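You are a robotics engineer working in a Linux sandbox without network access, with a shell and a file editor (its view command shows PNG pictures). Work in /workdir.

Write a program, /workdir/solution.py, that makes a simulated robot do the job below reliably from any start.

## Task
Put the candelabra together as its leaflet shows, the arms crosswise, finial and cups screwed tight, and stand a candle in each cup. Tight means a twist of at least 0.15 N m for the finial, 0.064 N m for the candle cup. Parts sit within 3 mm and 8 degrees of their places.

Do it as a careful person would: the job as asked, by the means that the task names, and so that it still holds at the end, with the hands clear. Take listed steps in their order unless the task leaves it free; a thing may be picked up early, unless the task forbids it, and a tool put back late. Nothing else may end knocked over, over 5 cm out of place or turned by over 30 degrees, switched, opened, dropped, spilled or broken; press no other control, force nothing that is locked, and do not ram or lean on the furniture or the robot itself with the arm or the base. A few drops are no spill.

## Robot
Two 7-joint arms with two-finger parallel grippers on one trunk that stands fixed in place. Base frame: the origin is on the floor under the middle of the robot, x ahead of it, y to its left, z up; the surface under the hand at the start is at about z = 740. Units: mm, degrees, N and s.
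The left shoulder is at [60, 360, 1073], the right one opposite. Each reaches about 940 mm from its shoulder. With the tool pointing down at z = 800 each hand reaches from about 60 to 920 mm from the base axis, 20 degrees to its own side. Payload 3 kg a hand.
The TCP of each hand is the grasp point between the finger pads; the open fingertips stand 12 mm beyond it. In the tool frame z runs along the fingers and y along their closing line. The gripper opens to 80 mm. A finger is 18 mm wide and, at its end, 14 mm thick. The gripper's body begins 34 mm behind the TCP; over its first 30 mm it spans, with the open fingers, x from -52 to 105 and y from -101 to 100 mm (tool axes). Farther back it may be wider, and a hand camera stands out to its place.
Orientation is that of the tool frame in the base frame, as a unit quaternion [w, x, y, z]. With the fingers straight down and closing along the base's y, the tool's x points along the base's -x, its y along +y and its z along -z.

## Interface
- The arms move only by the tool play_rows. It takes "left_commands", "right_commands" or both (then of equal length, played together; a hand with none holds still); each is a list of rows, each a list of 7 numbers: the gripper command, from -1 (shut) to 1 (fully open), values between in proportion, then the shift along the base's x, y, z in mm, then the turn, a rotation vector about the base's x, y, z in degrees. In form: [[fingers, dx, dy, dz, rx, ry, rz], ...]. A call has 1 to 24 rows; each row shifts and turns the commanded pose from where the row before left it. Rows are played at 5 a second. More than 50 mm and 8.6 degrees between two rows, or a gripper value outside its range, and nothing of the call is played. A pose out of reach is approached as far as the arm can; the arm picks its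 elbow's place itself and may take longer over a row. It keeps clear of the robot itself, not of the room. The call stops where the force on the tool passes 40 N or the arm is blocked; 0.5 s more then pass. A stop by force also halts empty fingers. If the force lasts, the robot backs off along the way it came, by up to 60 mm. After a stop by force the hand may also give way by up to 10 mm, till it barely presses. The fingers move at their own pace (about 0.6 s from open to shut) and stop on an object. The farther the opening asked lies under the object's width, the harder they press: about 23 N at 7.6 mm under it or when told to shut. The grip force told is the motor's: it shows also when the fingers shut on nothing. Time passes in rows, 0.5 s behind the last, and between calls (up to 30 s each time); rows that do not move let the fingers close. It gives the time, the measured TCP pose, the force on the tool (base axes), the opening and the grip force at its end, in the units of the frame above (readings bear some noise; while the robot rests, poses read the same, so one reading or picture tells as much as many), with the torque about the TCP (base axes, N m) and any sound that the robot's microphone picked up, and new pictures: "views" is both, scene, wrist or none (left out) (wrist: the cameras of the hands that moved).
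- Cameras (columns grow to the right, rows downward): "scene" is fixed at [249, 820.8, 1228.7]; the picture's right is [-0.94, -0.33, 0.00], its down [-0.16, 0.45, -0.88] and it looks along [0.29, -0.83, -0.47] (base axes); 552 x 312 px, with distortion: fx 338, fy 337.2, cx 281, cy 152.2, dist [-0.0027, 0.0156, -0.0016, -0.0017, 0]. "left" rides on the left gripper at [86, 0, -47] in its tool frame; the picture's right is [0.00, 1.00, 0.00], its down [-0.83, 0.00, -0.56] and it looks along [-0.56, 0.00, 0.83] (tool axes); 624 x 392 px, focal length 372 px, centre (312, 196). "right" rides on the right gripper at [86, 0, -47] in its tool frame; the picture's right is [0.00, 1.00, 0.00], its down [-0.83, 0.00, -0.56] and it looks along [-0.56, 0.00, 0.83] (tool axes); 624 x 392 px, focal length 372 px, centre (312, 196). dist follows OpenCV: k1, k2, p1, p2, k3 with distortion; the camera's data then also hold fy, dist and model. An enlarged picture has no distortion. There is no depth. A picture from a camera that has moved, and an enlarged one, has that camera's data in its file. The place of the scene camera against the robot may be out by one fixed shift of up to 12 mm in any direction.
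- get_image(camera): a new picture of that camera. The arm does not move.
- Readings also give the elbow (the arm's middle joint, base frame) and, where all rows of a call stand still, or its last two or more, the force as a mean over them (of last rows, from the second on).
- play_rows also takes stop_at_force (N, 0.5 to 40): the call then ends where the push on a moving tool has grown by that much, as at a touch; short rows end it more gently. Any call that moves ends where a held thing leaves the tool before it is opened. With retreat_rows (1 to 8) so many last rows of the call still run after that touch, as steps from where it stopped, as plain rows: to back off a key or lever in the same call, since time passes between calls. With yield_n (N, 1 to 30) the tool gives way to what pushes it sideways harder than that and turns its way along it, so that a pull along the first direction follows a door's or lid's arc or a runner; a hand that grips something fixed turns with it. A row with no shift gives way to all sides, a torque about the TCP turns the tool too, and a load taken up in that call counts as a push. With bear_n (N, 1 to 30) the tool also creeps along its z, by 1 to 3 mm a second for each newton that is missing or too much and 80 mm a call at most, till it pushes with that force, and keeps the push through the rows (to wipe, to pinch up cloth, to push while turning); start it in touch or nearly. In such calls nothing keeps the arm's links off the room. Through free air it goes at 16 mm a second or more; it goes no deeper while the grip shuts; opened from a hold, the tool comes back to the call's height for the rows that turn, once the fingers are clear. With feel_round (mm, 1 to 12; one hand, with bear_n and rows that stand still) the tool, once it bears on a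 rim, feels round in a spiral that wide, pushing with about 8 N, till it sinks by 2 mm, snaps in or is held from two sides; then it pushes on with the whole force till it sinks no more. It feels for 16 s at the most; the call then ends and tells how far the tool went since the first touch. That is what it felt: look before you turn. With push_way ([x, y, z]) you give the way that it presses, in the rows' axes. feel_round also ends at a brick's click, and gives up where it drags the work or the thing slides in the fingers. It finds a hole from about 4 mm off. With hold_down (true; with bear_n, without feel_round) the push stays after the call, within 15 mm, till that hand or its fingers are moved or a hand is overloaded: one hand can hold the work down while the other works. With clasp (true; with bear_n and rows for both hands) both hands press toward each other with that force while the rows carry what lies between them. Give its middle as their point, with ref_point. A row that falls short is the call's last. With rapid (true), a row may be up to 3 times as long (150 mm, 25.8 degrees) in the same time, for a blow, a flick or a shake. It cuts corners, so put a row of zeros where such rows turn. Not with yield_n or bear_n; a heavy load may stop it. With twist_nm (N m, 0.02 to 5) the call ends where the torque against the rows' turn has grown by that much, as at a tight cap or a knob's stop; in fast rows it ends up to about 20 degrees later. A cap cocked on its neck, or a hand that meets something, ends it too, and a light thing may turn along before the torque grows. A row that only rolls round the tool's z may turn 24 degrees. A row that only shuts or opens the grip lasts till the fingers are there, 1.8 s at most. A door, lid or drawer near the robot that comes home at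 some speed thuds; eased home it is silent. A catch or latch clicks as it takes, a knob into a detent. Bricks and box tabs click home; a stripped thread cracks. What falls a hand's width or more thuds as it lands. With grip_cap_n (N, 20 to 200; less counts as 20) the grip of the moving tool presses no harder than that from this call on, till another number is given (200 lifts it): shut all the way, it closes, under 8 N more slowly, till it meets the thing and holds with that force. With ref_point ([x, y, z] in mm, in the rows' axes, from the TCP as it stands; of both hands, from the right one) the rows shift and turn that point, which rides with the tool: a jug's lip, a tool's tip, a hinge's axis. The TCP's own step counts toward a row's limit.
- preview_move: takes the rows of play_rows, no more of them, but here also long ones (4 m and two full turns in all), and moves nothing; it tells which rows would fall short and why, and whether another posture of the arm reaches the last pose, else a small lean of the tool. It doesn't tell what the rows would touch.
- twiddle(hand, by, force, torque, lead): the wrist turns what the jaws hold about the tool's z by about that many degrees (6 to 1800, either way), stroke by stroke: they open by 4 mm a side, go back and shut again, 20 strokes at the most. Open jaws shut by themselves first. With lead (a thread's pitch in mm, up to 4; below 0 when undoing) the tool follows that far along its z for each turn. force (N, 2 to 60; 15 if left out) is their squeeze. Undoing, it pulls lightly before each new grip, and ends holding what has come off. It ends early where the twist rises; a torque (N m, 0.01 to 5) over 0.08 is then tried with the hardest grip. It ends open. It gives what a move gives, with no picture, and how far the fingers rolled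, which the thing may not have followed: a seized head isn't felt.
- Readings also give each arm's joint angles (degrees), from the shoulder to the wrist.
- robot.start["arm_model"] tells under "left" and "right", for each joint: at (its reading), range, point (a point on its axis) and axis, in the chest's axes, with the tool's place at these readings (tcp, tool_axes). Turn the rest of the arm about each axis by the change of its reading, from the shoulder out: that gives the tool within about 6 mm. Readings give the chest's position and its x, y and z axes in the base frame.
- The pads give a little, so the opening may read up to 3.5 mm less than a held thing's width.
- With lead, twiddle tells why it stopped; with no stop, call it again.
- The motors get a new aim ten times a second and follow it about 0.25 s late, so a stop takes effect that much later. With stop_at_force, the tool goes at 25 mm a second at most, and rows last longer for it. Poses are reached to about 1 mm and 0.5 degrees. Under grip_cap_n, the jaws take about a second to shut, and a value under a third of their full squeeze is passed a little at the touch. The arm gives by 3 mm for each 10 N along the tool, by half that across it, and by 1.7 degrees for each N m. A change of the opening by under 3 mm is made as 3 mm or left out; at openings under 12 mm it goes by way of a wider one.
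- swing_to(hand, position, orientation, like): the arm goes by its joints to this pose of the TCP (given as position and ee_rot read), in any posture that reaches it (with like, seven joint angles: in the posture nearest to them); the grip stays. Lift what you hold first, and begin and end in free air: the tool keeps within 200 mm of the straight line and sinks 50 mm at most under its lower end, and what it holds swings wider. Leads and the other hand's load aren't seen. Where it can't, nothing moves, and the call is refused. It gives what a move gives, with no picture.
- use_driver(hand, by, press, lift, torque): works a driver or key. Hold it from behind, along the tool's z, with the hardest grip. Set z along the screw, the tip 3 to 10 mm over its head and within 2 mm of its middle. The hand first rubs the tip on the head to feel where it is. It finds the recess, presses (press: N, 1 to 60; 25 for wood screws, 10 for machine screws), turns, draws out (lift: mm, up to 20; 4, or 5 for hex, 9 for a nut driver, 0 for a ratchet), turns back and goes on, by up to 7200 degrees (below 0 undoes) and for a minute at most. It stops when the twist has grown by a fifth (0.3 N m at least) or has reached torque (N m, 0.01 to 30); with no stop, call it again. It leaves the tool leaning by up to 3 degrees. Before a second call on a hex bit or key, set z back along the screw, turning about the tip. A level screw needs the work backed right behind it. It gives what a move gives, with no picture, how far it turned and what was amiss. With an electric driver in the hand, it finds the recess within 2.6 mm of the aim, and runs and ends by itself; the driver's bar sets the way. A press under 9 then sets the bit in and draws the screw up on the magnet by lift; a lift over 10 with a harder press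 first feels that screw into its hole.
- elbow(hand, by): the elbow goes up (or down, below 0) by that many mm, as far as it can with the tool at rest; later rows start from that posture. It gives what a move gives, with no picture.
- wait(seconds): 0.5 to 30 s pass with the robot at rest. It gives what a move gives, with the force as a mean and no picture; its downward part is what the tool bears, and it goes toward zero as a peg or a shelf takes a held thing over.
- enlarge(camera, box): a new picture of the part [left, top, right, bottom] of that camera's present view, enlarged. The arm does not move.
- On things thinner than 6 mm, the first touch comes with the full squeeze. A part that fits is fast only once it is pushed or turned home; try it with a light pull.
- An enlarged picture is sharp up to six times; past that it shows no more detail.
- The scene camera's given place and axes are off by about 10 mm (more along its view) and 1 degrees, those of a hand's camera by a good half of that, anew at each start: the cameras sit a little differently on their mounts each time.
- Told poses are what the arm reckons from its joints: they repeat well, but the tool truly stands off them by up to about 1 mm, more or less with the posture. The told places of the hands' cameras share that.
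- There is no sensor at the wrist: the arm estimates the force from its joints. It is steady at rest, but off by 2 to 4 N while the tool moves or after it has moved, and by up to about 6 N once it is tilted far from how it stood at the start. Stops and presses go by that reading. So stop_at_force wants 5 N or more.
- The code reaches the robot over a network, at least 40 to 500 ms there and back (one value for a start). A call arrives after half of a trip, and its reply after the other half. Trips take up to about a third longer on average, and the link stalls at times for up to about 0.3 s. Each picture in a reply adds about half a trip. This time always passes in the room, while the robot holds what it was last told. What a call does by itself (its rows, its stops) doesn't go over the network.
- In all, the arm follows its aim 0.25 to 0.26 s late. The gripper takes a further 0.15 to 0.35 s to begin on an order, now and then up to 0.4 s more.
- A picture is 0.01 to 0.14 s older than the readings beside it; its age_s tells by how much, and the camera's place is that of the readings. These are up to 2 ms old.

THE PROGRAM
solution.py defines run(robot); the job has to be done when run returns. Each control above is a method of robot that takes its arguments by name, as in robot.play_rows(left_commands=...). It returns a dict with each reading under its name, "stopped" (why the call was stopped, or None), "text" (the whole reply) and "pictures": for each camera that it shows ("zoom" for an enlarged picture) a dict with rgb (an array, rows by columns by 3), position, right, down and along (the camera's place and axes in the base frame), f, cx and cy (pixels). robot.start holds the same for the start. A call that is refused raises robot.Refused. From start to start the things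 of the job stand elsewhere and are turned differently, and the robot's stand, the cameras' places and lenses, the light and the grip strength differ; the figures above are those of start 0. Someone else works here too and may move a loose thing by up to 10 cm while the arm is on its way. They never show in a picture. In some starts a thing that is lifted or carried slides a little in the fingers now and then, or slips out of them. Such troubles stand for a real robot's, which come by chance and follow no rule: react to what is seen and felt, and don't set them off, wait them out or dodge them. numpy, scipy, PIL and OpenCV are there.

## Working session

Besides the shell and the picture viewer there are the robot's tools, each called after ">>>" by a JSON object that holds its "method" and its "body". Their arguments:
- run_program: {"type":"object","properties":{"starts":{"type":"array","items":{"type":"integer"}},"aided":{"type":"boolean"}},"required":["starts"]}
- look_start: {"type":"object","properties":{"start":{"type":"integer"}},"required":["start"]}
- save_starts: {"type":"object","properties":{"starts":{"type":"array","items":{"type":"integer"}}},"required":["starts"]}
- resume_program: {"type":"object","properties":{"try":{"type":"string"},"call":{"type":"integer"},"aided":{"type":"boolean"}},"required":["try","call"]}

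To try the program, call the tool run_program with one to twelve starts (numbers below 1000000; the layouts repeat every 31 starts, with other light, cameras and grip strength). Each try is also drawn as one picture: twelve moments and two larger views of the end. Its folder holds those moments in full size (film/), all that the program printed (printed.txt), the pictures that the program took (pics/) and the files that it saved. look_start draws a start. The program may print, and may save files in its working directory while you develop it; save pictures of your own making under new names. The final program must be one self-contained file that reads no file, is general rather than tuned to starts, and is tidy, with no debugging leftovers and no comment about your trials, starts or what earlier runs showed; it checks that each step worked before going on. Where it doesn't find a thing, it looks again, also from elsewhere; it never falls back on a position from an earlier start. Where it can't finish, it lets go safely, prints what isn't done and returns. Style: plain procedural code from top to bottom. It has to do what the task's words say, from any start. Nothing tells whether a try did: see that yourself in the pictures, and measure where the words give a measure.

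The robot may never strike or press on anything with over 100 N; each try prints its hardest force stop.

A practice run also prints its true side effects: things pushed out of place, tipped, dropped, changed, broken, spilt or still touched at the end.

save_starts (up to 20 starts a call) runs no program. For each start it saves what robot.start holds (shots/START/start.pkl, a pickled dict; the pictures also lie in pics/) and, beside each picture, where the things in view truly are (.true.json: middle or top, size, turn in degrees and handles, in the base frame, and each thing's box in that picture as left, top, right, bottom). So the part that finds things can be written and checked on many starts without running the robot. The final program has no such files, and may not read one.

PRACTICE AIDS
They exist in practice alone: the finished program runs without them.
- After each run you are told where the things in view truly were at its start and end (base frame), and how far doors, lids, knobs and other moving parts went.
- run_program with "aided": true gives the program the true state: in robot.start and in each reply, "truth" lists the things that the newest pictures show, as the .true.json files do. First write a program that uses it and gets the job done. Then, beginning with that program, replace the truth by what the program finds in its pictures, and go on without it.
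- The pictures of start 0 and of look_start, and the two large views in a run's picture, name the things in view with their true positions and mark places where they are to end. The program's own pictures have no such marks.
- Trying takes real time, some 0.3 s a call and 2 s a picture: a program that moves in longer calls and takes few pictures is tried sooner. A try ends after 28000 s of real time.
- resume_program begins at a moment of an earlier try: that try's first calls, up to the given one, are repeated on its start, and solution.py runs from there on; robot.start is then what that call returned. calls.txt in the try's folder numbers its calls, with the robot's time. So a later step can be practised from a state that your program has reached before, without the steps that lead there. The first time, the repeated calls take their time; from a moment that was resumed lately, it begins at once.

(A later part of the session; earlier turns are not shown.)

>>> {"method": "run_program", "body": {"starts": [62,61,88,64,68,70,72,73,74,52,69,59], "aided": true}}

```text
start 62: the program ran to its end; ended at 1776 s after 849 calls; force stops 0; side effects: none; picture: runs/031_start62/film.png
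truly, at the start (base frame, mm): candelabra foot middle [473.0, -125.0, 813.0], turned 38.0 degrees; bell cover middle [663.0, 113.0, 758.0], turned -69.0 degrees; long arm middle [793.0, 25.0, 752.0], turned -80.0 degrees; black bead middle [414.0, 169.0, 758.0], turned -18.0 degrees; short arm middle [490.0, 376.0, 751.0], turned -131.0 degrees; collar middle [911.0, 216.0, 746.0], turned -116.0 degrees; votive candle middle [700.0, -264.0, 763.0], turned -98.0 degrees; votive candle middle [646.0, -329.0, 763.0], turned 46.0 degrees; votive candle middle [707.0, -431.0, 763.0], turned 80.0 degrees; votive candle middle [642.0, -516.0, 763.0], turned 11.0 degrees; finial middle [629.0, 307.0, 753.0], turned 16.0 degrees; candle cup middle [600.0, 27.0, 759.0], turned -20.0 degrees; candle cup middle [568.0, -259.0, 759.0], turned -1.0 degrees; candle cup middle [425.0, -412.0, 759.0], turned -144.0 degrees; candle cup middle [767.0, -146.0, 759.0], turned -3.0 degrees; candelabra leaflet middle [954.0, -40.0, 873.0], turned -90.0 degrees
truly, at the end (base frame, mm): candelabra foot middle [474.0, -124.0, 812.0], turned 36.0 degrees; bell cover middle [474.0, -124.0, 778.0], turned -73.0 degrees; long arm middle [474.0, -124.0, 808.0], turned -144.0 degrees; black bead middle [475.0, -124.0, 828.0], turned -19.0 degrees; short arm middle [475.0, -124.0, 857.0], turned -54.0 degrees; collar middle [475.0, -124.0, 866.0], turned 150.0 degrees; votive candle middle [556.0, -64.0, 850.0], turned -12.0 degrees; votive candle middle [393.0, -183.0, 850.0], turned -108.0 degrees; votive candle middle [436.0, -71.0, 899.0], turned -14.0 degrees; votive candle middle [512.0, -176.0, 899.0], turned -134.0 degrees; finial middle [474.0, -124.0, 896.0], turned -140.0 degrees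; candle cup middle [393.0, -183.0, 830.0], turned 174.0 degrees; candle cup middle [555.0, -65.0, 830.0], turned 134.0 degrees; candle cup middle [437.0, -72.0, 879.0], turned 121.0 degrees; candle cup middle [512.0, -176.0, 879.0], turned -8.0 degrees
setback: the collar slipped out of the fingers
setback: the finial is not where it was seen
setback: the finial slipped out of the fingers
setback: the cup slipped out of the fingers
the candelabra is complete

start 61: the program ran to its end; ended at 740 s after 383 calls; force stops 0; side effects: none; picture: runs/031_start61/film.png
truly, at the start (base frame, mm): candelabra foot middle [567.0, -249.0, 813.0], turned -166.0 degrees; bell cover middle [472.0, 177.0, 758.0], turned -56.0 degrees; long arm middle [762.0, 166.0, 752.0], turned -84.0 degrees; black bead middle [776.0, -44.0, 758.0], turned 138.0 degrees; short arm middle [639.0, 189.0, 751.0], turned 50.0 degrees; collar middle [916.0, 235.0, 746.0], turned 24.0 degrees; votive candle middle [738.0, -431.0, 763.0], turned 47.0 degrees; votive candle middle [759.0, -233.0, 763.0], turned -175.0 degrees; votive candle middle [585.0, -500.0, 763.0], turned -2.0 degrees; votive candle middle [582.0, -410.0, 763.0], turned 2.0 degrees; finial middle [682.0, -8.0, 753.0], turned 105.0 degrees; candle cup middle [743.0, -165.0, 759.0], turned -77.0 degrees; candle cup middle [521.0, 5.0, 759.0], turned 5.0 degrees; candle cup middle [597.0, -5.0, 759.0], turned -82.0 degrees; candle cup middle [844.0, -311.0, 759.0], turned -179.0 degrees; candelabra leaflet middle [927.0, -47.0, 873.0], turned -92.0 degrees
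truly, at the end (base frame, mm): candelabra foot middle [489.0, -120.0, 813.0], turned -180.0 degrees; bell cover middle [489.0, -119.0, 778.0], turned -58.0 degrees; long arm middle [489.0, -120.0, 808.0], turned 1.0 degrees; black bead middle [662.0, -271.0, 758.0], turned -136.0 degrees; short arm middle [639.0, 189.0, 751.0], turned 50.0 degrees; collar middle [916.0, 235.0, 746.0], turned 24.0 degrees; votive candle middle [738.0, -431.0, 763.0], turned 47.0 degrees; votive candle middle [759.0, -233.0, 763.0], turned -175.0 degrees; votive candle middle [585.0, -500.0, 763.0], turned -2.0 degrees; votive candle middle [582.0, -410.0, 763.0], turned 2.0 degrees; finial middle [682.0, -8.0, 753.0], turned 105.0 degrees; candle cup middle [743.0, -165.0, 759.0], turned -77.0 degrees; candle cup middle [520.0, 60.0, 759.0], turned 5.0 degrees; candle cup middle [597.0, -5.0, 759.0], turned -82.0 degrees; candle cup middle [844.0, -311.0, 759.0], turned -179.0 degrees
setback: the post is not where it was seen
setback: the bead is not where it was seen
setback: the bead is not where it was seen
setback: the bead is not where it was seen
setback: the bead is not where it was seen
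setback: stopped in row 6 (right hand): the arm was blocked (forearm on something outside); the commanded pose is now the measured one
setback: the bead is not where it was seen
setback: the hand met something on its way to the bead
not finished, as the hand met something on its way to the bead; not in place: 1 x bead, 1 x short arm, 1 x collar, 1 x finial, 4 x cup, 4 x candle

start 88: the program ran to its end; ended at 2311 s after 1143 calls; force stops 0; side effects: none; picture: runs/031_start88/film.png
truly, at the start (base frame, mm): candelabra foot middle [725.0, -40.0, 813.0], turned -90.0 degrees; bell cover middle [607.0, 321.0, 758.0], turned -30.0 degrees; long arm middle [743.0, 220.0, 752.0], turned 178.0 degrees; black bead middle [431.0, 103.0, 758.0], turned -135.0 degrees; short arm middle [730.0, 143.0, 751.0], turned 173.0 degrees; collar middle [560.0, 172.0, 746.0], turned 50.0 degrees; votive candle middle [802.0, -271.0, 763.0], turned -131.0 degrees; votive candle middle [567.0, -282.0, 763.0], turned 59.0 degrees; votive candle middle [956.0, -322.0, 763.0], turned 158.0 degrees; votive candle middle [595.0, -47.0, 763.0], turned -112.0 degrees; finial middle [792.0, 355.0, 753.0], turned -127.0 degrees; candle cup middle [730.0, -315.0, 759.0], turned 49.0 degrees; candle cup middle [775.0, -166.0, 759.0], turned -168.0 degrees; candle cup middle [551.0, -116.0, 759.0], turned 99.0 degrees; candle cup middle [840.0, 27.0, 759.0], turned 160.0 degrees
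truly, at the end (base frame, mm): candelabra foot middle [609.0, -30.0, 812.0], turned -92.0 degrees; bell cover middle [608.0, -30.0, 778.0], turned -28.0 degrees; long arm middle [609.0, -30.0, 808.0], turned 179.0 degrees; black bead middle [608.0, -30.0, 828.0], turned -139.0 degrees; short arm middle [609.0, -30.0, 857.0], turned 89.0 degrees; collar middle [609.0, -31.0, 866.0], turned 47.0 degrees; votive candle middle [610.0, 35.0, 899.0], turned 176.0 degrees; votive candle middle [508.0, -28.0, 850.0], turned -121.0 degrees; votive candle middle [607.0, -94.0, 899.0], turned -122.0 degrees; votive candle middle [709.0, -32.0, 850.0], turned -4.0 degrees; finial middle [609.0, -30.0, 896.0], turned 44.0 degrees; candle cup middle [610.0, 34.0, 879.0], turned -18.0 degrees; candle cup middle [509.0, -28.0, 830.0], turned 10.0 degrees; candle cup middle [709.0, -32.0, 830.0], turned -179.0 degrees; candle cup middle [608.0, -94.0, 879.0], turned -100.0 degrees
setback: the cup is not where it was seen
setback: the long arm slipped out of the fingers
setback: the finial slipped out of the fingers
setback: the hand met something on its way to the finial
setback: the finial can't be taken from above
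setback: the finial can't be taken from above
setback: the finial can't be taken from above
the candelabra is complete

start 64: the program ran to its end; ended at 1849 s after 876 calls; force stops 0; side effects: none; picture: runs/031_start64/film.png
truly, at the start (base frame, mm): candelabra foot middle [501.0, 171.0, 813.0], turned -179.0 degrees; bell cover middle [715.0, -22.0, 758.0], turned -119.0 degrees; long arm middle [697.0, 181.0, 752.0], turned -90.0 degrees; black bead middle [773.0, 359.0, 758.0], turned 75.0 degrees; short arm middle [615.0, 123.0, 751.0], turned -90.0 degrees; collar middle [639.0, 413.0, 746.0], turned 131.0 degrees; votive candle middle [674.0, -173.0, 763.0], turned -31.0 degrees; votive candle middle [540.0, -201.0, 763.0], turned -160.0 degrees; votive candle middle [603.0, -336.0, 763.0], turned 108.0 degrees; votive candle middle [518.0, -409.0, 763.0], turned -28.0 degrees; finial middle [611.0, 273.0, 753.0], turned 123.0 degrees; candle cup middle [570.0, -23.0, 759.0], turned -74.0 degrees; candle cup middle [695.0, -403.0, 759.0], turned -133.0 degrees; candle cup middle [679.0, -478.0, 759.0], turned 93.0 degrees; candle cup middle [586.0, -136.0, 759.0], turned -5.0 degrees; candelabra leaflet middle [951.0, -58.0, 873.0], turned -90.0 degrees
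truly, at the end (base frame, mm): candelabra foot middle [486.0, 120.0, 812.0], turned 176.0 degrees; bell cover middle [486.0, 121.0, 778.0], turned -124.0 degrees; long arm middle [487.0, 120.0, 808.0], turned 178.0 degrees; black bead middle [486.0, 121.0, 828.0], turned 77.0 degrees; short arm middle [487.0, 120.0, 857.0], turned -91.0 degrees; collar middle [487.0, 120.0, 866.0], turned 128.0 degrees; votive candle middle [386.0, 124.0, 850.0], turned 149.0 degrees; votive candle middle [587.0, 117.0, 850.0], turned -73.0 degrees; votive candle middle [487.0, 185.0, 899.0], turned 67.0 degrees; votive candle middle [485.0, 55.0, 899.0], turned 100.0 degrees; finial middle [486.0, 120.0, 896.0], turned 55.0 degrees; candle cup middle [587.0, 117.0, 830.0], turned -177.0 degrees; candle cup middle [488.0, 184.0, 879.0], turned 152.0 degrees; candle cup middle [485.0, 56.0, 879.0], turned 73.0 degrees; candle cup middle [387.0, 124.0, 830.0], turned -91.0 degrees
setback: the foot is not where it was
setback: the foot is not where it was
setback: the cup has slid in the fingers
setback: the cup has slid in the fingers
the candelabra is complete

start 68: the program ran to its end; ended at 1701 s after 772 calls; force stops 0; side effects: none; picture: runs/031_start68/film.png
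truly, at the start (base frame, mm): candelabra foot middle [796.0, -29.0, 813.0], turned -76.0 degrees; bell cover middle [736.0, 334.0, 758.0], turned 113.0 degrees; long arm middle [829.0, 234.0, 752.0], turned -98.0 degrees; black bead middle [596.0, -28.0, 758.0], turned -170.0 degrees; short arm middle [634.0, 359.0, 751.0], turned 99.0 degrees; collar middle [506.0, 26.0, 746.0], turned -21.0 degrees; votive candle middle [782.0, -440.0, 763.0], turned -157.0 degrees; votive candle middle [683.0, -276.0, 763.0], turned -22.0 degrees; votive candle middle [537.0, -209.0, 763.0], turned -161.0 degrees; votive candle middle [796.0, -335.0, 763.0], turned -92.0 degrees; finial middle [672.0, 46.0, 753.0], turned -53.0 degrees; candle cup middle [747.0, -220.0, 759.0], turned 94.0 degrees; candle cup middle [488.0, -280.0, 759.0], turned -145.0 degrees; candle cup middle [667.0, -109.0, 759.0], turned 67.0 degrees; candle cup middle [816.0, -227.0, 759.0], turned 129.0 degrees
truly, at the end (base frame, mm): candelabra foot middle [490.0, 122.0, 812.0], turned -92.0 degrees; bell cover middle [490.0, 122.0, 778.0], turned 114.0 degrees; long arm middle [490.0, 122.0, 808.0], turned 178.0 degrees; black bead middle [490.0, 123.0, 828.0], turned -169.0 degrees; short arm middle [490.0, 122.0, 857.0], turned 90.0 degrees; collar middle [490.0, 123.0, 866.0], turned -28.0 degrees; votive candle middle [489.0, 57.0, 899.0], turned -18.0 degrees; votive candle middle [389.0, 125.0, 850.0], turned 155.0 degrees; votive candle middle [590.0, 120.0, 850.0], turned -83.0 degrees; votive candle middle [490.0, 186.0, 899.0], turned -142.0 degrees; finial middle [490.0, 122.0, 896.0], turned 131.0 degrees; candle cup middle [491.0, 186.0, 879.0], turned 35.0 degrees; candle cup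 middle [390.0, 125.0, 830.0], turned 22.0 degrees; candle cup middle [590.0, 119.0, 830.0], turned 147.0 degrees; candle cup middle [489.0, 58.0, 879.0], turned 104.0 degrees
setback: the post is not where it was seen
setback: the post is not where it was seen
the candelabra is complete

start 70: the program ran to its end; ended at 1739 s after 792 calls; force stops 0; side effects: none; picture: runs/031_start70/film.png
truly, at the start (base frame, mm): candelabra foot middle [679.0, -106.0, 813.0], turned 8.0 degrees; bell cover middle [504.0, 173.0, 758.0], turned -52.0 degrees; long arm middle [602.0, 379.0, 752.0], turned -124.0 degrees; black bead middle [348.0, 226.0, 758.0], turned 164.0 degrees; short arm middle [692.0, 164.0, 751.0], turned 46.0 degrees; collar middle [521.0, 47.0, 746.0], turned 86.0 degrees; votive candle middle [536.0, -241.0, 763.0], turned -29.0 degrees; votive candle middle [611.0, -226.0, 763.0], turned 56.0 degrees; votive candle middle [713.0, -547.0, 763.0], turned -1.0 degrees; votive candle middle [648.0, -297.0, 763.0], turned -95.0 degrees; finial middle [689.0, 14.0, 753.0], turned 50.0 degrees; candle cup middle [375.0, -170.0, 759.0], turned -119.0 degrees; candle cup middle [543.0, -56.0, 759.0], turned 168.0 degrees; candle cup middle [740.0, -393.0, 759.0], turned -52.0 degrees; candle cup middle [739.0, -278.0, 759.0], turned 39.0 degrees
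truly, at the end (base frame, mm): candelabra foot middle [581.0, -90.0, 812.0], turned -1.0 degrees; bell cover middle [581.0, -91.0, 778.0], turned -51.0 degrees; long arm middle [581.0, -90.0, 808.0], turned 176.0 degrees; black bead middle [581.0, -90.0, 828.0], turned 167.0 degrees; short arm middle [582.0, -91.0, 857.0], turned 90.0 degrees; collar middle [582.0, -91.0, 866.0], turned 86.0 degrees; votive candle middle [682.0, -97.0, 850.0], turned 77.0 degrees; votive candle middle [582.0, -26.0, 899.0], turned -4.0 degrees; votive candle middle [581.0, -155.0, 899.0], turned 158.0 degrees; votive candle middle [481.0, -83.0, 850.0], turned 80.0 degrees; finial middle [581.0, -90.0, 896.0], turned 44.0 degrees; candle cup middle [482.0, -83.0, 830.0], turned 54.0 degrees; candle cup middle [681.0, -97.0, 830.0], turned 71.0 degrees; candle cup middle [581.0, -155.0, 879.0], turned -58.0 degrees; candle cup middle [582.0, -27.0, 879.0], turned -109.0 degrees
the candelabra is complete

start 72: the program ran to its end; ended at 1926 s after 850 calls; force stops 1, the hardest at 40 N; side effects: none; picture: runs/031_start72/film.png
truly, at the start (base frame, mm): candelabra foot middle [613.0, -17.0, 813.0], turned -114.0 degrees; bell cover middle [466.0, 106.0, 758.0], turned 11.0 degrees; long arm middle [781.0, 164.0, 752.0], turned 71.0 degrees; black bead middle [827.0, 338.0, 758.0], turned -27.0 degrees; short arm middle [643.0, 253.0, 751.0], turned -88.0 degrees; collar middle [555.0, 216.0, 746.0], turned -103.0 degrees; votive candle middle [509.0, -405.0, 763.0], turned 125.0 degrees; votive candle middle [778.0, -330.0, 763.0], turned -2.0 degrees; votive candle middle [695.0, -463.0, 763.0], turned 86.0 degrees; votive candle middle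 [468.0, -107.0, 763.0], turned -177.0 degrees; finial middle [722.0, 422.0, 753.0], turned -26.0 degrees; candle cup middle [623.0, -261.0, 759.0], turned -91.0 degrees; candle cup middle [862.0, -353.0, 759.0], turned 13.0 degrees; candle cup middle [514.0, -309.0, 759.0], turned 28.0 degrees; candle cup middle [705.0, -221.0, 759.0], turned -108.0 degrees; candelabra leaflet middle [954.0, -40.0, 873.0], turned -90.0 degrees
truly, at the end (base frame, mm): candelabra foot middle [615.0, -17.0, 812.0], turned -118.0 degrees; bell cover middle [616.0, -17.0, 778.0], turned -4.0 degrees; long arm middle [616.0, -17.0, 808.0], turned -28.0 degrees; black bead middle [616.0, -18.0, 828.0], turned -22.0 degrees; short arm middle [615.0, -17.0, 857.0], turned -118.0 degrees; collar middle [616.0, -18.0, 866.0], turned -102.0 degrees; votive candle middle [646.0, 40.0, 899.0], turned -164.0 degrees; votive candle middle [527.0, 29.0, 850.0], turned 180.0 degrees; votive candle middle [585.0, -75.0, 899.0], turned 57.0 degrees; votive candle middle [705.0, -63.0, 850.0], turned -65.0 degrees; finial middle [615.0, -17.0, 896.0], turned -76.0 degrees; candle cup middle [527.0, 30.0, 830.0], turned 80.0 degrees; candle cup middle [585.0, -74.0, 879.0], turned 65.0 degrees; candle cup middle [646.0, 39.0, 879.0], turned -104.0 degrees; candle cup middle [704.0, -63.0, 830.0], turned -43.0 degrees
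setback: the bell cover is not where it was seen
setback: the hand met something on its way to the finial
setback: the candle has slid in the fingers
the candelabra is complete

start 73: the program ran to its end; ended at 2336 s after 933 calls; force stops 1, the hardest at 40 N; side effects: none; picture: runs/031_start73/film.png
truly, at the start (base frame, mm): candelabra foot middle [646.0, -25.0, 813.0], turned -178.0 degrees; bell cover middle [564.0, -222.0, 758.0], turned 109.0 degrees; long arm middle [839.0, 264.0, 752.0], turned 1.0 degrees; black bead middle [754.0, 30.0, 758.0], turned -154.0 degrees; short arm middle [540.0, 139.0, 751.0], turned -162.0 degrees; collar middle [699.0, 159.0, 746.0], turned 33.0 degrees; votive candle middle [858.0, -328.0, 763.0], turned -177.0 degrees; votive candle middle [373.0, -419.0, 763.0], turned 34.0 degrees; votive candle middle [621.0, -372.0, 763.0], turned -114.0 degrees; votive candle middle [656.0, -441.0, 763.0], turned -15.0 degrees; finial middle [515.0, -72.0, 753.0], turned 55.0 degrees; candle cup middle [652.0, -259.0, 759.0], turned 126.0 degrees; candle cup middle [743.0, -326.0, 759.0], turned 69.0 degrees; candle cup middle [449.0, -325.0, 759.0], turned 109.0 degrees; candle cup middle [614.0, -543.0, 759.0], turned 78.0 degrees; candelabra leaflet middle [899.0, -76.0, 873.0], turned -92.0 degrees
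truly, at the end (base frame, mm): candelabra foot middle [607.0, 27.0, 812.0], turned 174.0 degrees; bell cover middle [607.0, 27.0, 778.0], turned 102.0 degrees; long arm middle [607.0, 27.0, 808.0], turned -12.0 degrees; black bead middle [607.0, 27.0, 828.0], turned -163.0 degrees; short arm middle [607.0, 27.0, 857.0], turned -99.0 degrees; collar middle [608.0, 27.0, 866.0], turned 25.0 degrees; votive candle middle [618.0, 90.0, 899.0], turned -25.0 degrees; votive candle middle [597.0, -37.0, 899.0], turned -66.0 degrees; votive candle middle [705.0, 5.0, 850.0], turned -37.0 degrees; votive candle middle [508.0, 48.0, 850.0], turned 163.0 degrees; finial middle [607.0, 27.0, 896.0], turned 36.0 degrees; candle cup middle [705.0, 6.0, 830.0], turned -157.0 degrees; candle cup middle [509.0, 48.0, 830.0], turned -122.0 degrees; candle cup middle [617.0, 90.0, 879.0], turned 50.0 degrees; candle cup middle [597.0, -36.0, 879.0], turned 28.0 degrees
setback: the hand met something on its way to the finial
setback: the finial can't be taken from above
setback: the fingers missed the finial
setback: the foot is not where it was
the candelabra is complete

start 74: the program ran to its end; ended at 1793 s after 651 calls; force stops 0; side effects: none; picture: runs/031_start74/film.png
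truly, at the start (base frame, mm): candelabra foot middle [635.0, -69.0, 813.0], turned -77.0 degrees; bell cover middle [716.0, 142.0, 758.0], turned 63.0 degrees; long arm middle [443.0, 328.0, 752.0], turned 179.0 degrees; black bead middle [535.0, 95.0, 758.0], turned 134.0 degrees; short arm middle [758.0, -49.0, 751.0], turned 85.0 degrees; collar middle [738.0, 258.0, 746.0], turned 26.0 degrees; votive candle middle [699.0, -211.0, 763.0], turned 177.0 degrees; votive candle middle [445.0, -579.0, 763.0], turned 39.0 degrees; votive candle middle [408.0, -303.0, 763.0], turned -136.0 degrees; votive candle middle [815.0, -383.0, 763.0], turned -107.0 degrees; finial middle [478.0, 161.0, 753.0], turned 177.0 degrees; candle cup middle [530.0, -243.0, 759.0], turned 111.0 degrees; candle cup middle [723.0, -561.0, 759.0], turned 4.0 degrees; candle cup middle [488.0, -77.0, 759.0], turned 16.0 degrees; candle cup middle [677.0, -380.0, 759.0], turned -78.0 degrees; candelabra leaflet middle [904.0, -90.0, 873.0], turned -90.0 degrees
truly, at the end (base frame, mm): candelabra foot middle [550.0, 1.0, 812.0], turned -91.0 degrees; bell cover middle [550.0, 1.0, 778.0], turned 68.0 degrees; long arm middle [550.0, 1.0, 808.0], turned -178.0 degrees; black bead middle [550.0, 0.0, 828.0], turned 139.0 degrees; short arm middle [551.0, 1.0, 857.0], turned 92.0 degrees; collar middle [551.0, 0.0, 866.0], turned 18.0 degrees; votive candle middle [699.0, -211.0, 763.0], turned 177.0 degrees; votive candle middle [445.0, -579.0, 763.0], turned 39.0 degrees; votive candle middle [408.0, -303.0, 763.0], turned -136.0 degrees; votive candle middle [720.0, -341.0, 763.0], turned -106.0 degrees; finial middle [550.0, 1.0, 896.0], turned 23.0 degrees; candle cup middle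 [451.0, -3.0, 830.0], turned -63.0 degrees; candle cup middle [650.0, 5.0, 830.0], turned 105.0 degrees; candle cup middle [549.0, 65.0, 879.0], turned -144.0 degrees
setback: the cup is not where it was seen
setback: the cup slipped out of the fingers
setback: there is no way to take the cup
setback: there is no way to take the cup
setback: there is no way to take the cup
setback: there is no way to take the cup
setback: there is no way to take the cup
setback: there is no way to take the cup
not finished, as there is no way to take the cup; not in place: 1 x cup, 4 x candle

start 52: the program ran to its end; ended at 1794 s after 832 calls; force stops 0; side effects: none; picture: runs/031_start52/film.png
truly, at the start (base frame, mm): candelabra foot middle [691.0, -200.0, 813.0], turned 160.0 degrees; bell cover middle [668.0, 1.0, 758.0], turned 68.0 degrees; long arm middle [712.0, 206.0, 752.0], turned -91.0 degrees; black bead middle [809.0, 211.0, 758.0], turned 157.0 degrees; short arm middle [564.0, 94.0, 751.0], turned 103.0 degrees; collar middle [448.0, -37.0, 746.0], turned 141.0 degrees; votive candle middle [874.0, -298.0, 763.0], turned 178.0 degrees; votive candle middle [579.0, -419.0, 763.0], turned -149.0 degrees; votive candle middle [408.0, -289.0, 763.0], turned -63.0 degrees; votive candle middle [577.0, -593.0, 763.0], turned -10.0 degrees; finial middle [554.0, 289.0, 753.0], turned -159.0 degrees; candle cup middle [470.0, -593.0, 759.0], turned -152.0 degrees; candle cup middle [491.0, -497.0, 759.0], turned -15.0 degrees; candle cup middle [654.0, -371.0, 759.0], turned -49.0 degrees; candle cup middle [497.0, -249.0, 759.0], turned -168.0 degrees; candelabra leaflet middle [895.0, -46.0, 873.0], turned -87.0 degrees
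truly, at the end (base frame, mm): candelabra foot middle [582.0, -90.0, 812.0], turned 175.0 degrees; bell cover middle [582.0, -90.0, 778.0], turned 55.0 degrees; long arm middle [582.0, -90.0, 808.0], turned 177.0 degrees; black bead middle [582.0, -90.0, 828.0], turned 123.0 degrees; short arm middle [582.0, -89.0, 857.0], turned 87.0 degrees; collar middle [582.0, -90.0, 866.0], turned 133.0 degrees; votive candle middle [585.0, -25.0, 899.0], turned 45.0 degrees; votive candle middle [481.0, -84.0, 850.0], turned 28.0 degrees; votive candle middle [681.0, -96.0, 850.0], turned 13.0 degrees; votive candle middle [578.0, -154.0, 899.0], turned 18.0 degrees; finial middle [582.0, -90.0, 896.0], turned -124.0 degrees; candle cup middle [578.0, -153.0, 879.0], turned -125.0 degrees; candle cup middle [585.0, -26.0, 879.0], turned -89.0 degrees; candle cup middle [482.0, -84.0, 830.0], turned 128.0 degrees; candle cup middle [682.0, -95.0, 830.0], turned -65.0 degrees
setback: the cup is not where it was seen
the candelabra is complete

start 69: the program ran to its end; ended at 1788 s after 818 calls; force stops 0; side effects: none; picture: runs/031_start69/film.png
truly, at the start (base frame, mm): candelabra foot middle [740.0, -83.0, 813.0], turned 11.0 degrees; bell cover middle [503.0, -109.0, 758.0], turned -56.0 degrees; long arm middle [908.0, 260.0, 752.0], turned -18.0 degrees; black bead middle [685.0, 319.0, 758.0], turned 16.0 degrees; short arm middle [718.0, 142.0, 751.0], turned 92.0 degrees; collar middle [615.0, 158.0, 746.0], turned 57.0 degrees; votive candle middle [726.0, -332.0, 763.0], turned -147.0 degrees; votive candle middle [629.0, -487.0, 763.0], turned 78.0 degrees; votive candle middle [403.0, -288.0, 763.0], turned 59.0 degrees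; votive candle middle [625.0, -208.0, 763.0], turned 92.0 degrees; finial middle [416.0, 123.0, 753.0], turned -78.0 degrees; candle cup middle [625.0, 77.0, 759.0], turned -86.0 degrees; candle cup middle [614.0, -146.0, 759.0], turned -17.0 degrees; candle cup middle [597.0, -40.0, 759.0], turned 97.0 degrees; candle cup middle [525.0, -229.0, 759.0], turned -19.0 degrees
truly, at the end (base frame, mm): candelabra foot middle [554.0, 0.0, 812.0], turned -4.0 degrees; bell cover middle [554.0, 0.0, 778.0], turned -62.0 degrees; long arm middle [554.0, 0.0, 808.0], turned 176.0 degrees; black bead middle [553.0, 0.0, 828.0], turned 22.0 degrees; short arm middle [553.0, 0.0, 857.0], turned 85.0 degrees; collar middle [554.0, 0.0, 866.0], turned 48.0 degrees; votive candle middle [559.0, 65.0, 899.0], turned 158.0 degrees; votive candle middle [549.0, -65.0, 899.0], turned -147.0 degrees; votive candle middle [453.0, 7.0, 850.0], turned -124.0 degrees; votive candle middle [654.0, -8.0, 850.0], turned 167.0 degrees; finial middle [554.0, 0.0, 896.0], turned -23.0 degrees; candle cup middle [454.0, 7.0, 830.0], turned 0.0 degrees; candle cup middle [653.0, -7.0, 830.0], turned 72.0 degrees; candle cup middle [559.0, 64.0, 879.0], turned -52.0 degrees; candle cup middle [548.0, -64.0, 879.0], turned -37.0 degrees
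the candelabra is complete

start 59: the program ran to its end; ended at 1726 s after 760 calls; force stops 0; side effects: none; picture: runs/031_start59/film.png
truly, at the start (base frame, mm): candelabra foot middle [627.0, -112.0, 813.0], turned 167.0 degrees; bell cover middle [707.0, 258.0, 758.0], turned 125.0 degrees; long arm middle [821.0, 358.0, 752.0], turned 107.0 degrees; black bead middle [498.0, 338.0, 758.0], turned 24.0 degrees; short arm middle [576.0, 160.0, 751.0], turned 179.0 degrees; collar middle [718.0, 35.0, 746.0], turned -141.0 degrees; votive candle middle [793.0, -98.0, 763.0], turned 103.0 degrees; votive candle middle [581.0, -278.0, 763.0], turned -17.0 degrees; votive candle middle [509.0, -199.0, 763.0], turned 129.0 degrees; votive candle middle [498.0, -403.0, 763.0], turned -48.0 degrees; finial middle [402.0, 138.0, 753.0], turned 55.0 degrees; candle cup middle [701.0, -277.0, 759.0], turned -21.0 degrees; candle cup middle [910.0, -344.0, 759.0], turned -89.0 degrees; candle cup middle [615.0, -397.0, 759.0], turned 120.0 degrees; candle cup middle [780.0, -245.0, 759.0], turned 97.0 degrees
truly, at the end (base frame, mm): candelabra foot middle [580.0, -59.0, 812.0], turned 178.0 degrees; bell cover middle [580.0, -60.0, 778.0], turned 124.0 degrees; long arm middle [580.0, -59.0, 808.0], turned 177.0 degrees; black bead middle [581.0, -58.0, 828.0], turned 20.0 degrees; short arm middle [580.0, -60.0, 857.0], turned 87.0 degrees; collar middle [581.0, -60.0, 866.0], turned -142.0 degrees; votive candle middle [480.0, -54.0, 850.0], turned -40.0 degrees; votive candle middle [583.0, 5.0, 899.0], turned -80.0 degrees; votive candle middle [681.0, -65.0, 850.0], turned -114.0 degrees; votive candle middle [577.0, -124.0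, 899.0], turned 98.0 degrees; finial middle [580.0, -59.0, 896.0], turned 93.0 degrees; candle cup middle [680.0, -65.0, 830.0], turned 67.0 degrees; candle cup middle [577.0, -124.0, 879.0], turned -28.0 degrees; candle cup middle [583.0, 4.0, 879.0], turned 49.0 degrees; candle cup middle [481.0, -54.0, 830.0], turned -79.0 degrees
setback: the bell cover is not where it was seen
the candelabra is complete
```

```bash
cd /workdir; ls; wc -l src/*.py dev/*; cat mk.sh; ls runs | tail -30
```

```text
__pycache__
dev
lay.png
lay.py
mk.sh
ortho.py
pics
reach.py
runs
sc_a.png
sc_b.png
sc_c.png
shots
solution.py
src
src_old1
start0
tab.py
tab.txt
v.png
v_bead.png
v_bell.png
v_cand.png
v_coll.png
v_cup.png
v_fini.png
v_long.png
v_shor.png
    72 src/a_head.py
    79 src/b_shapes.py
   247 src/c_fit.py
   209 src/d_arm.py
   144 src/e_find.py
   432 src/f_plan.py
   210 src/g_track.py
   341 src/h_act.py
   125 src/i_job.py
    16 dev/a.txt
    20 dev/aimv.py
    15 dev/b.txt
     2 dev/cal0.pkl
    33 dev/cal0.py
    22 dev/dbg1.py
    15 dev/dbg2.py
    22 dev/dbg3.py
    14 dev/dbg4.py
    12 dev/e1.py
    24 dev/e10.py
    29 dev/e11.py
    21 dev/e12.py
    10 dev/e13.py
    14 dev/e14.py
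    31 dev/e15.py
    31 dev/e2.py
    23 dev/e3.py
    31 dev/e4.py
    29 dev/e5.py
    43 dev/e6.py
    37 dev/e7.py
    17 dev/e8.py
    12 dev/e9.py
    14 dev/ff.py
    18 dev/ff2.py
    13 dev/heldv.py
     3 dev/jl.sh
     3 dev/lf.sh
     3 dev/lg.sh
    78 dev/lib0.py
    17 dev/mont.py
    15 dev/rooms.pkl
    15 dev/runviews.py
    62 dev/shapecal.py
     9 dev/sub.py
    19 dev/t1.py
    17 dev/t2.py
    18 dev/t3.py
    24 dev/t4.py
    12 dev/t5.py
    11 dev/t6.py
    56 dev/t7.py
    13 dev/t8.py
    32 dev/vis.py
    18 dev/wr.py
  1016 dev/wr2.npy
    16 dev/wr2.py
    17 dev/x_collar.py
    14 dev/x_touch.py
    51 dev/z_dev.py
  3966 total
#!/bin/bash
# mk.sh [experiment file]: development build
cd /workdir; cat src/[a-y]_*.py dev/z_dev.py $1 > solution.py; python3 -m py_compile solution.py
025_start3
025_start5
026_start31
026_start32
026_start33
026_start35
026_start37
026_start38
026_start39
026_start40
026_start41
026_start42
026_start43
026_start57
027_start31
028_start31
029_start31
030_start31
031_start52
031_start59
031_start61
031_start62
031_start64
031_start68
031_start69
031_start70
031_start72
031_start73
031_start74
031_start88
```

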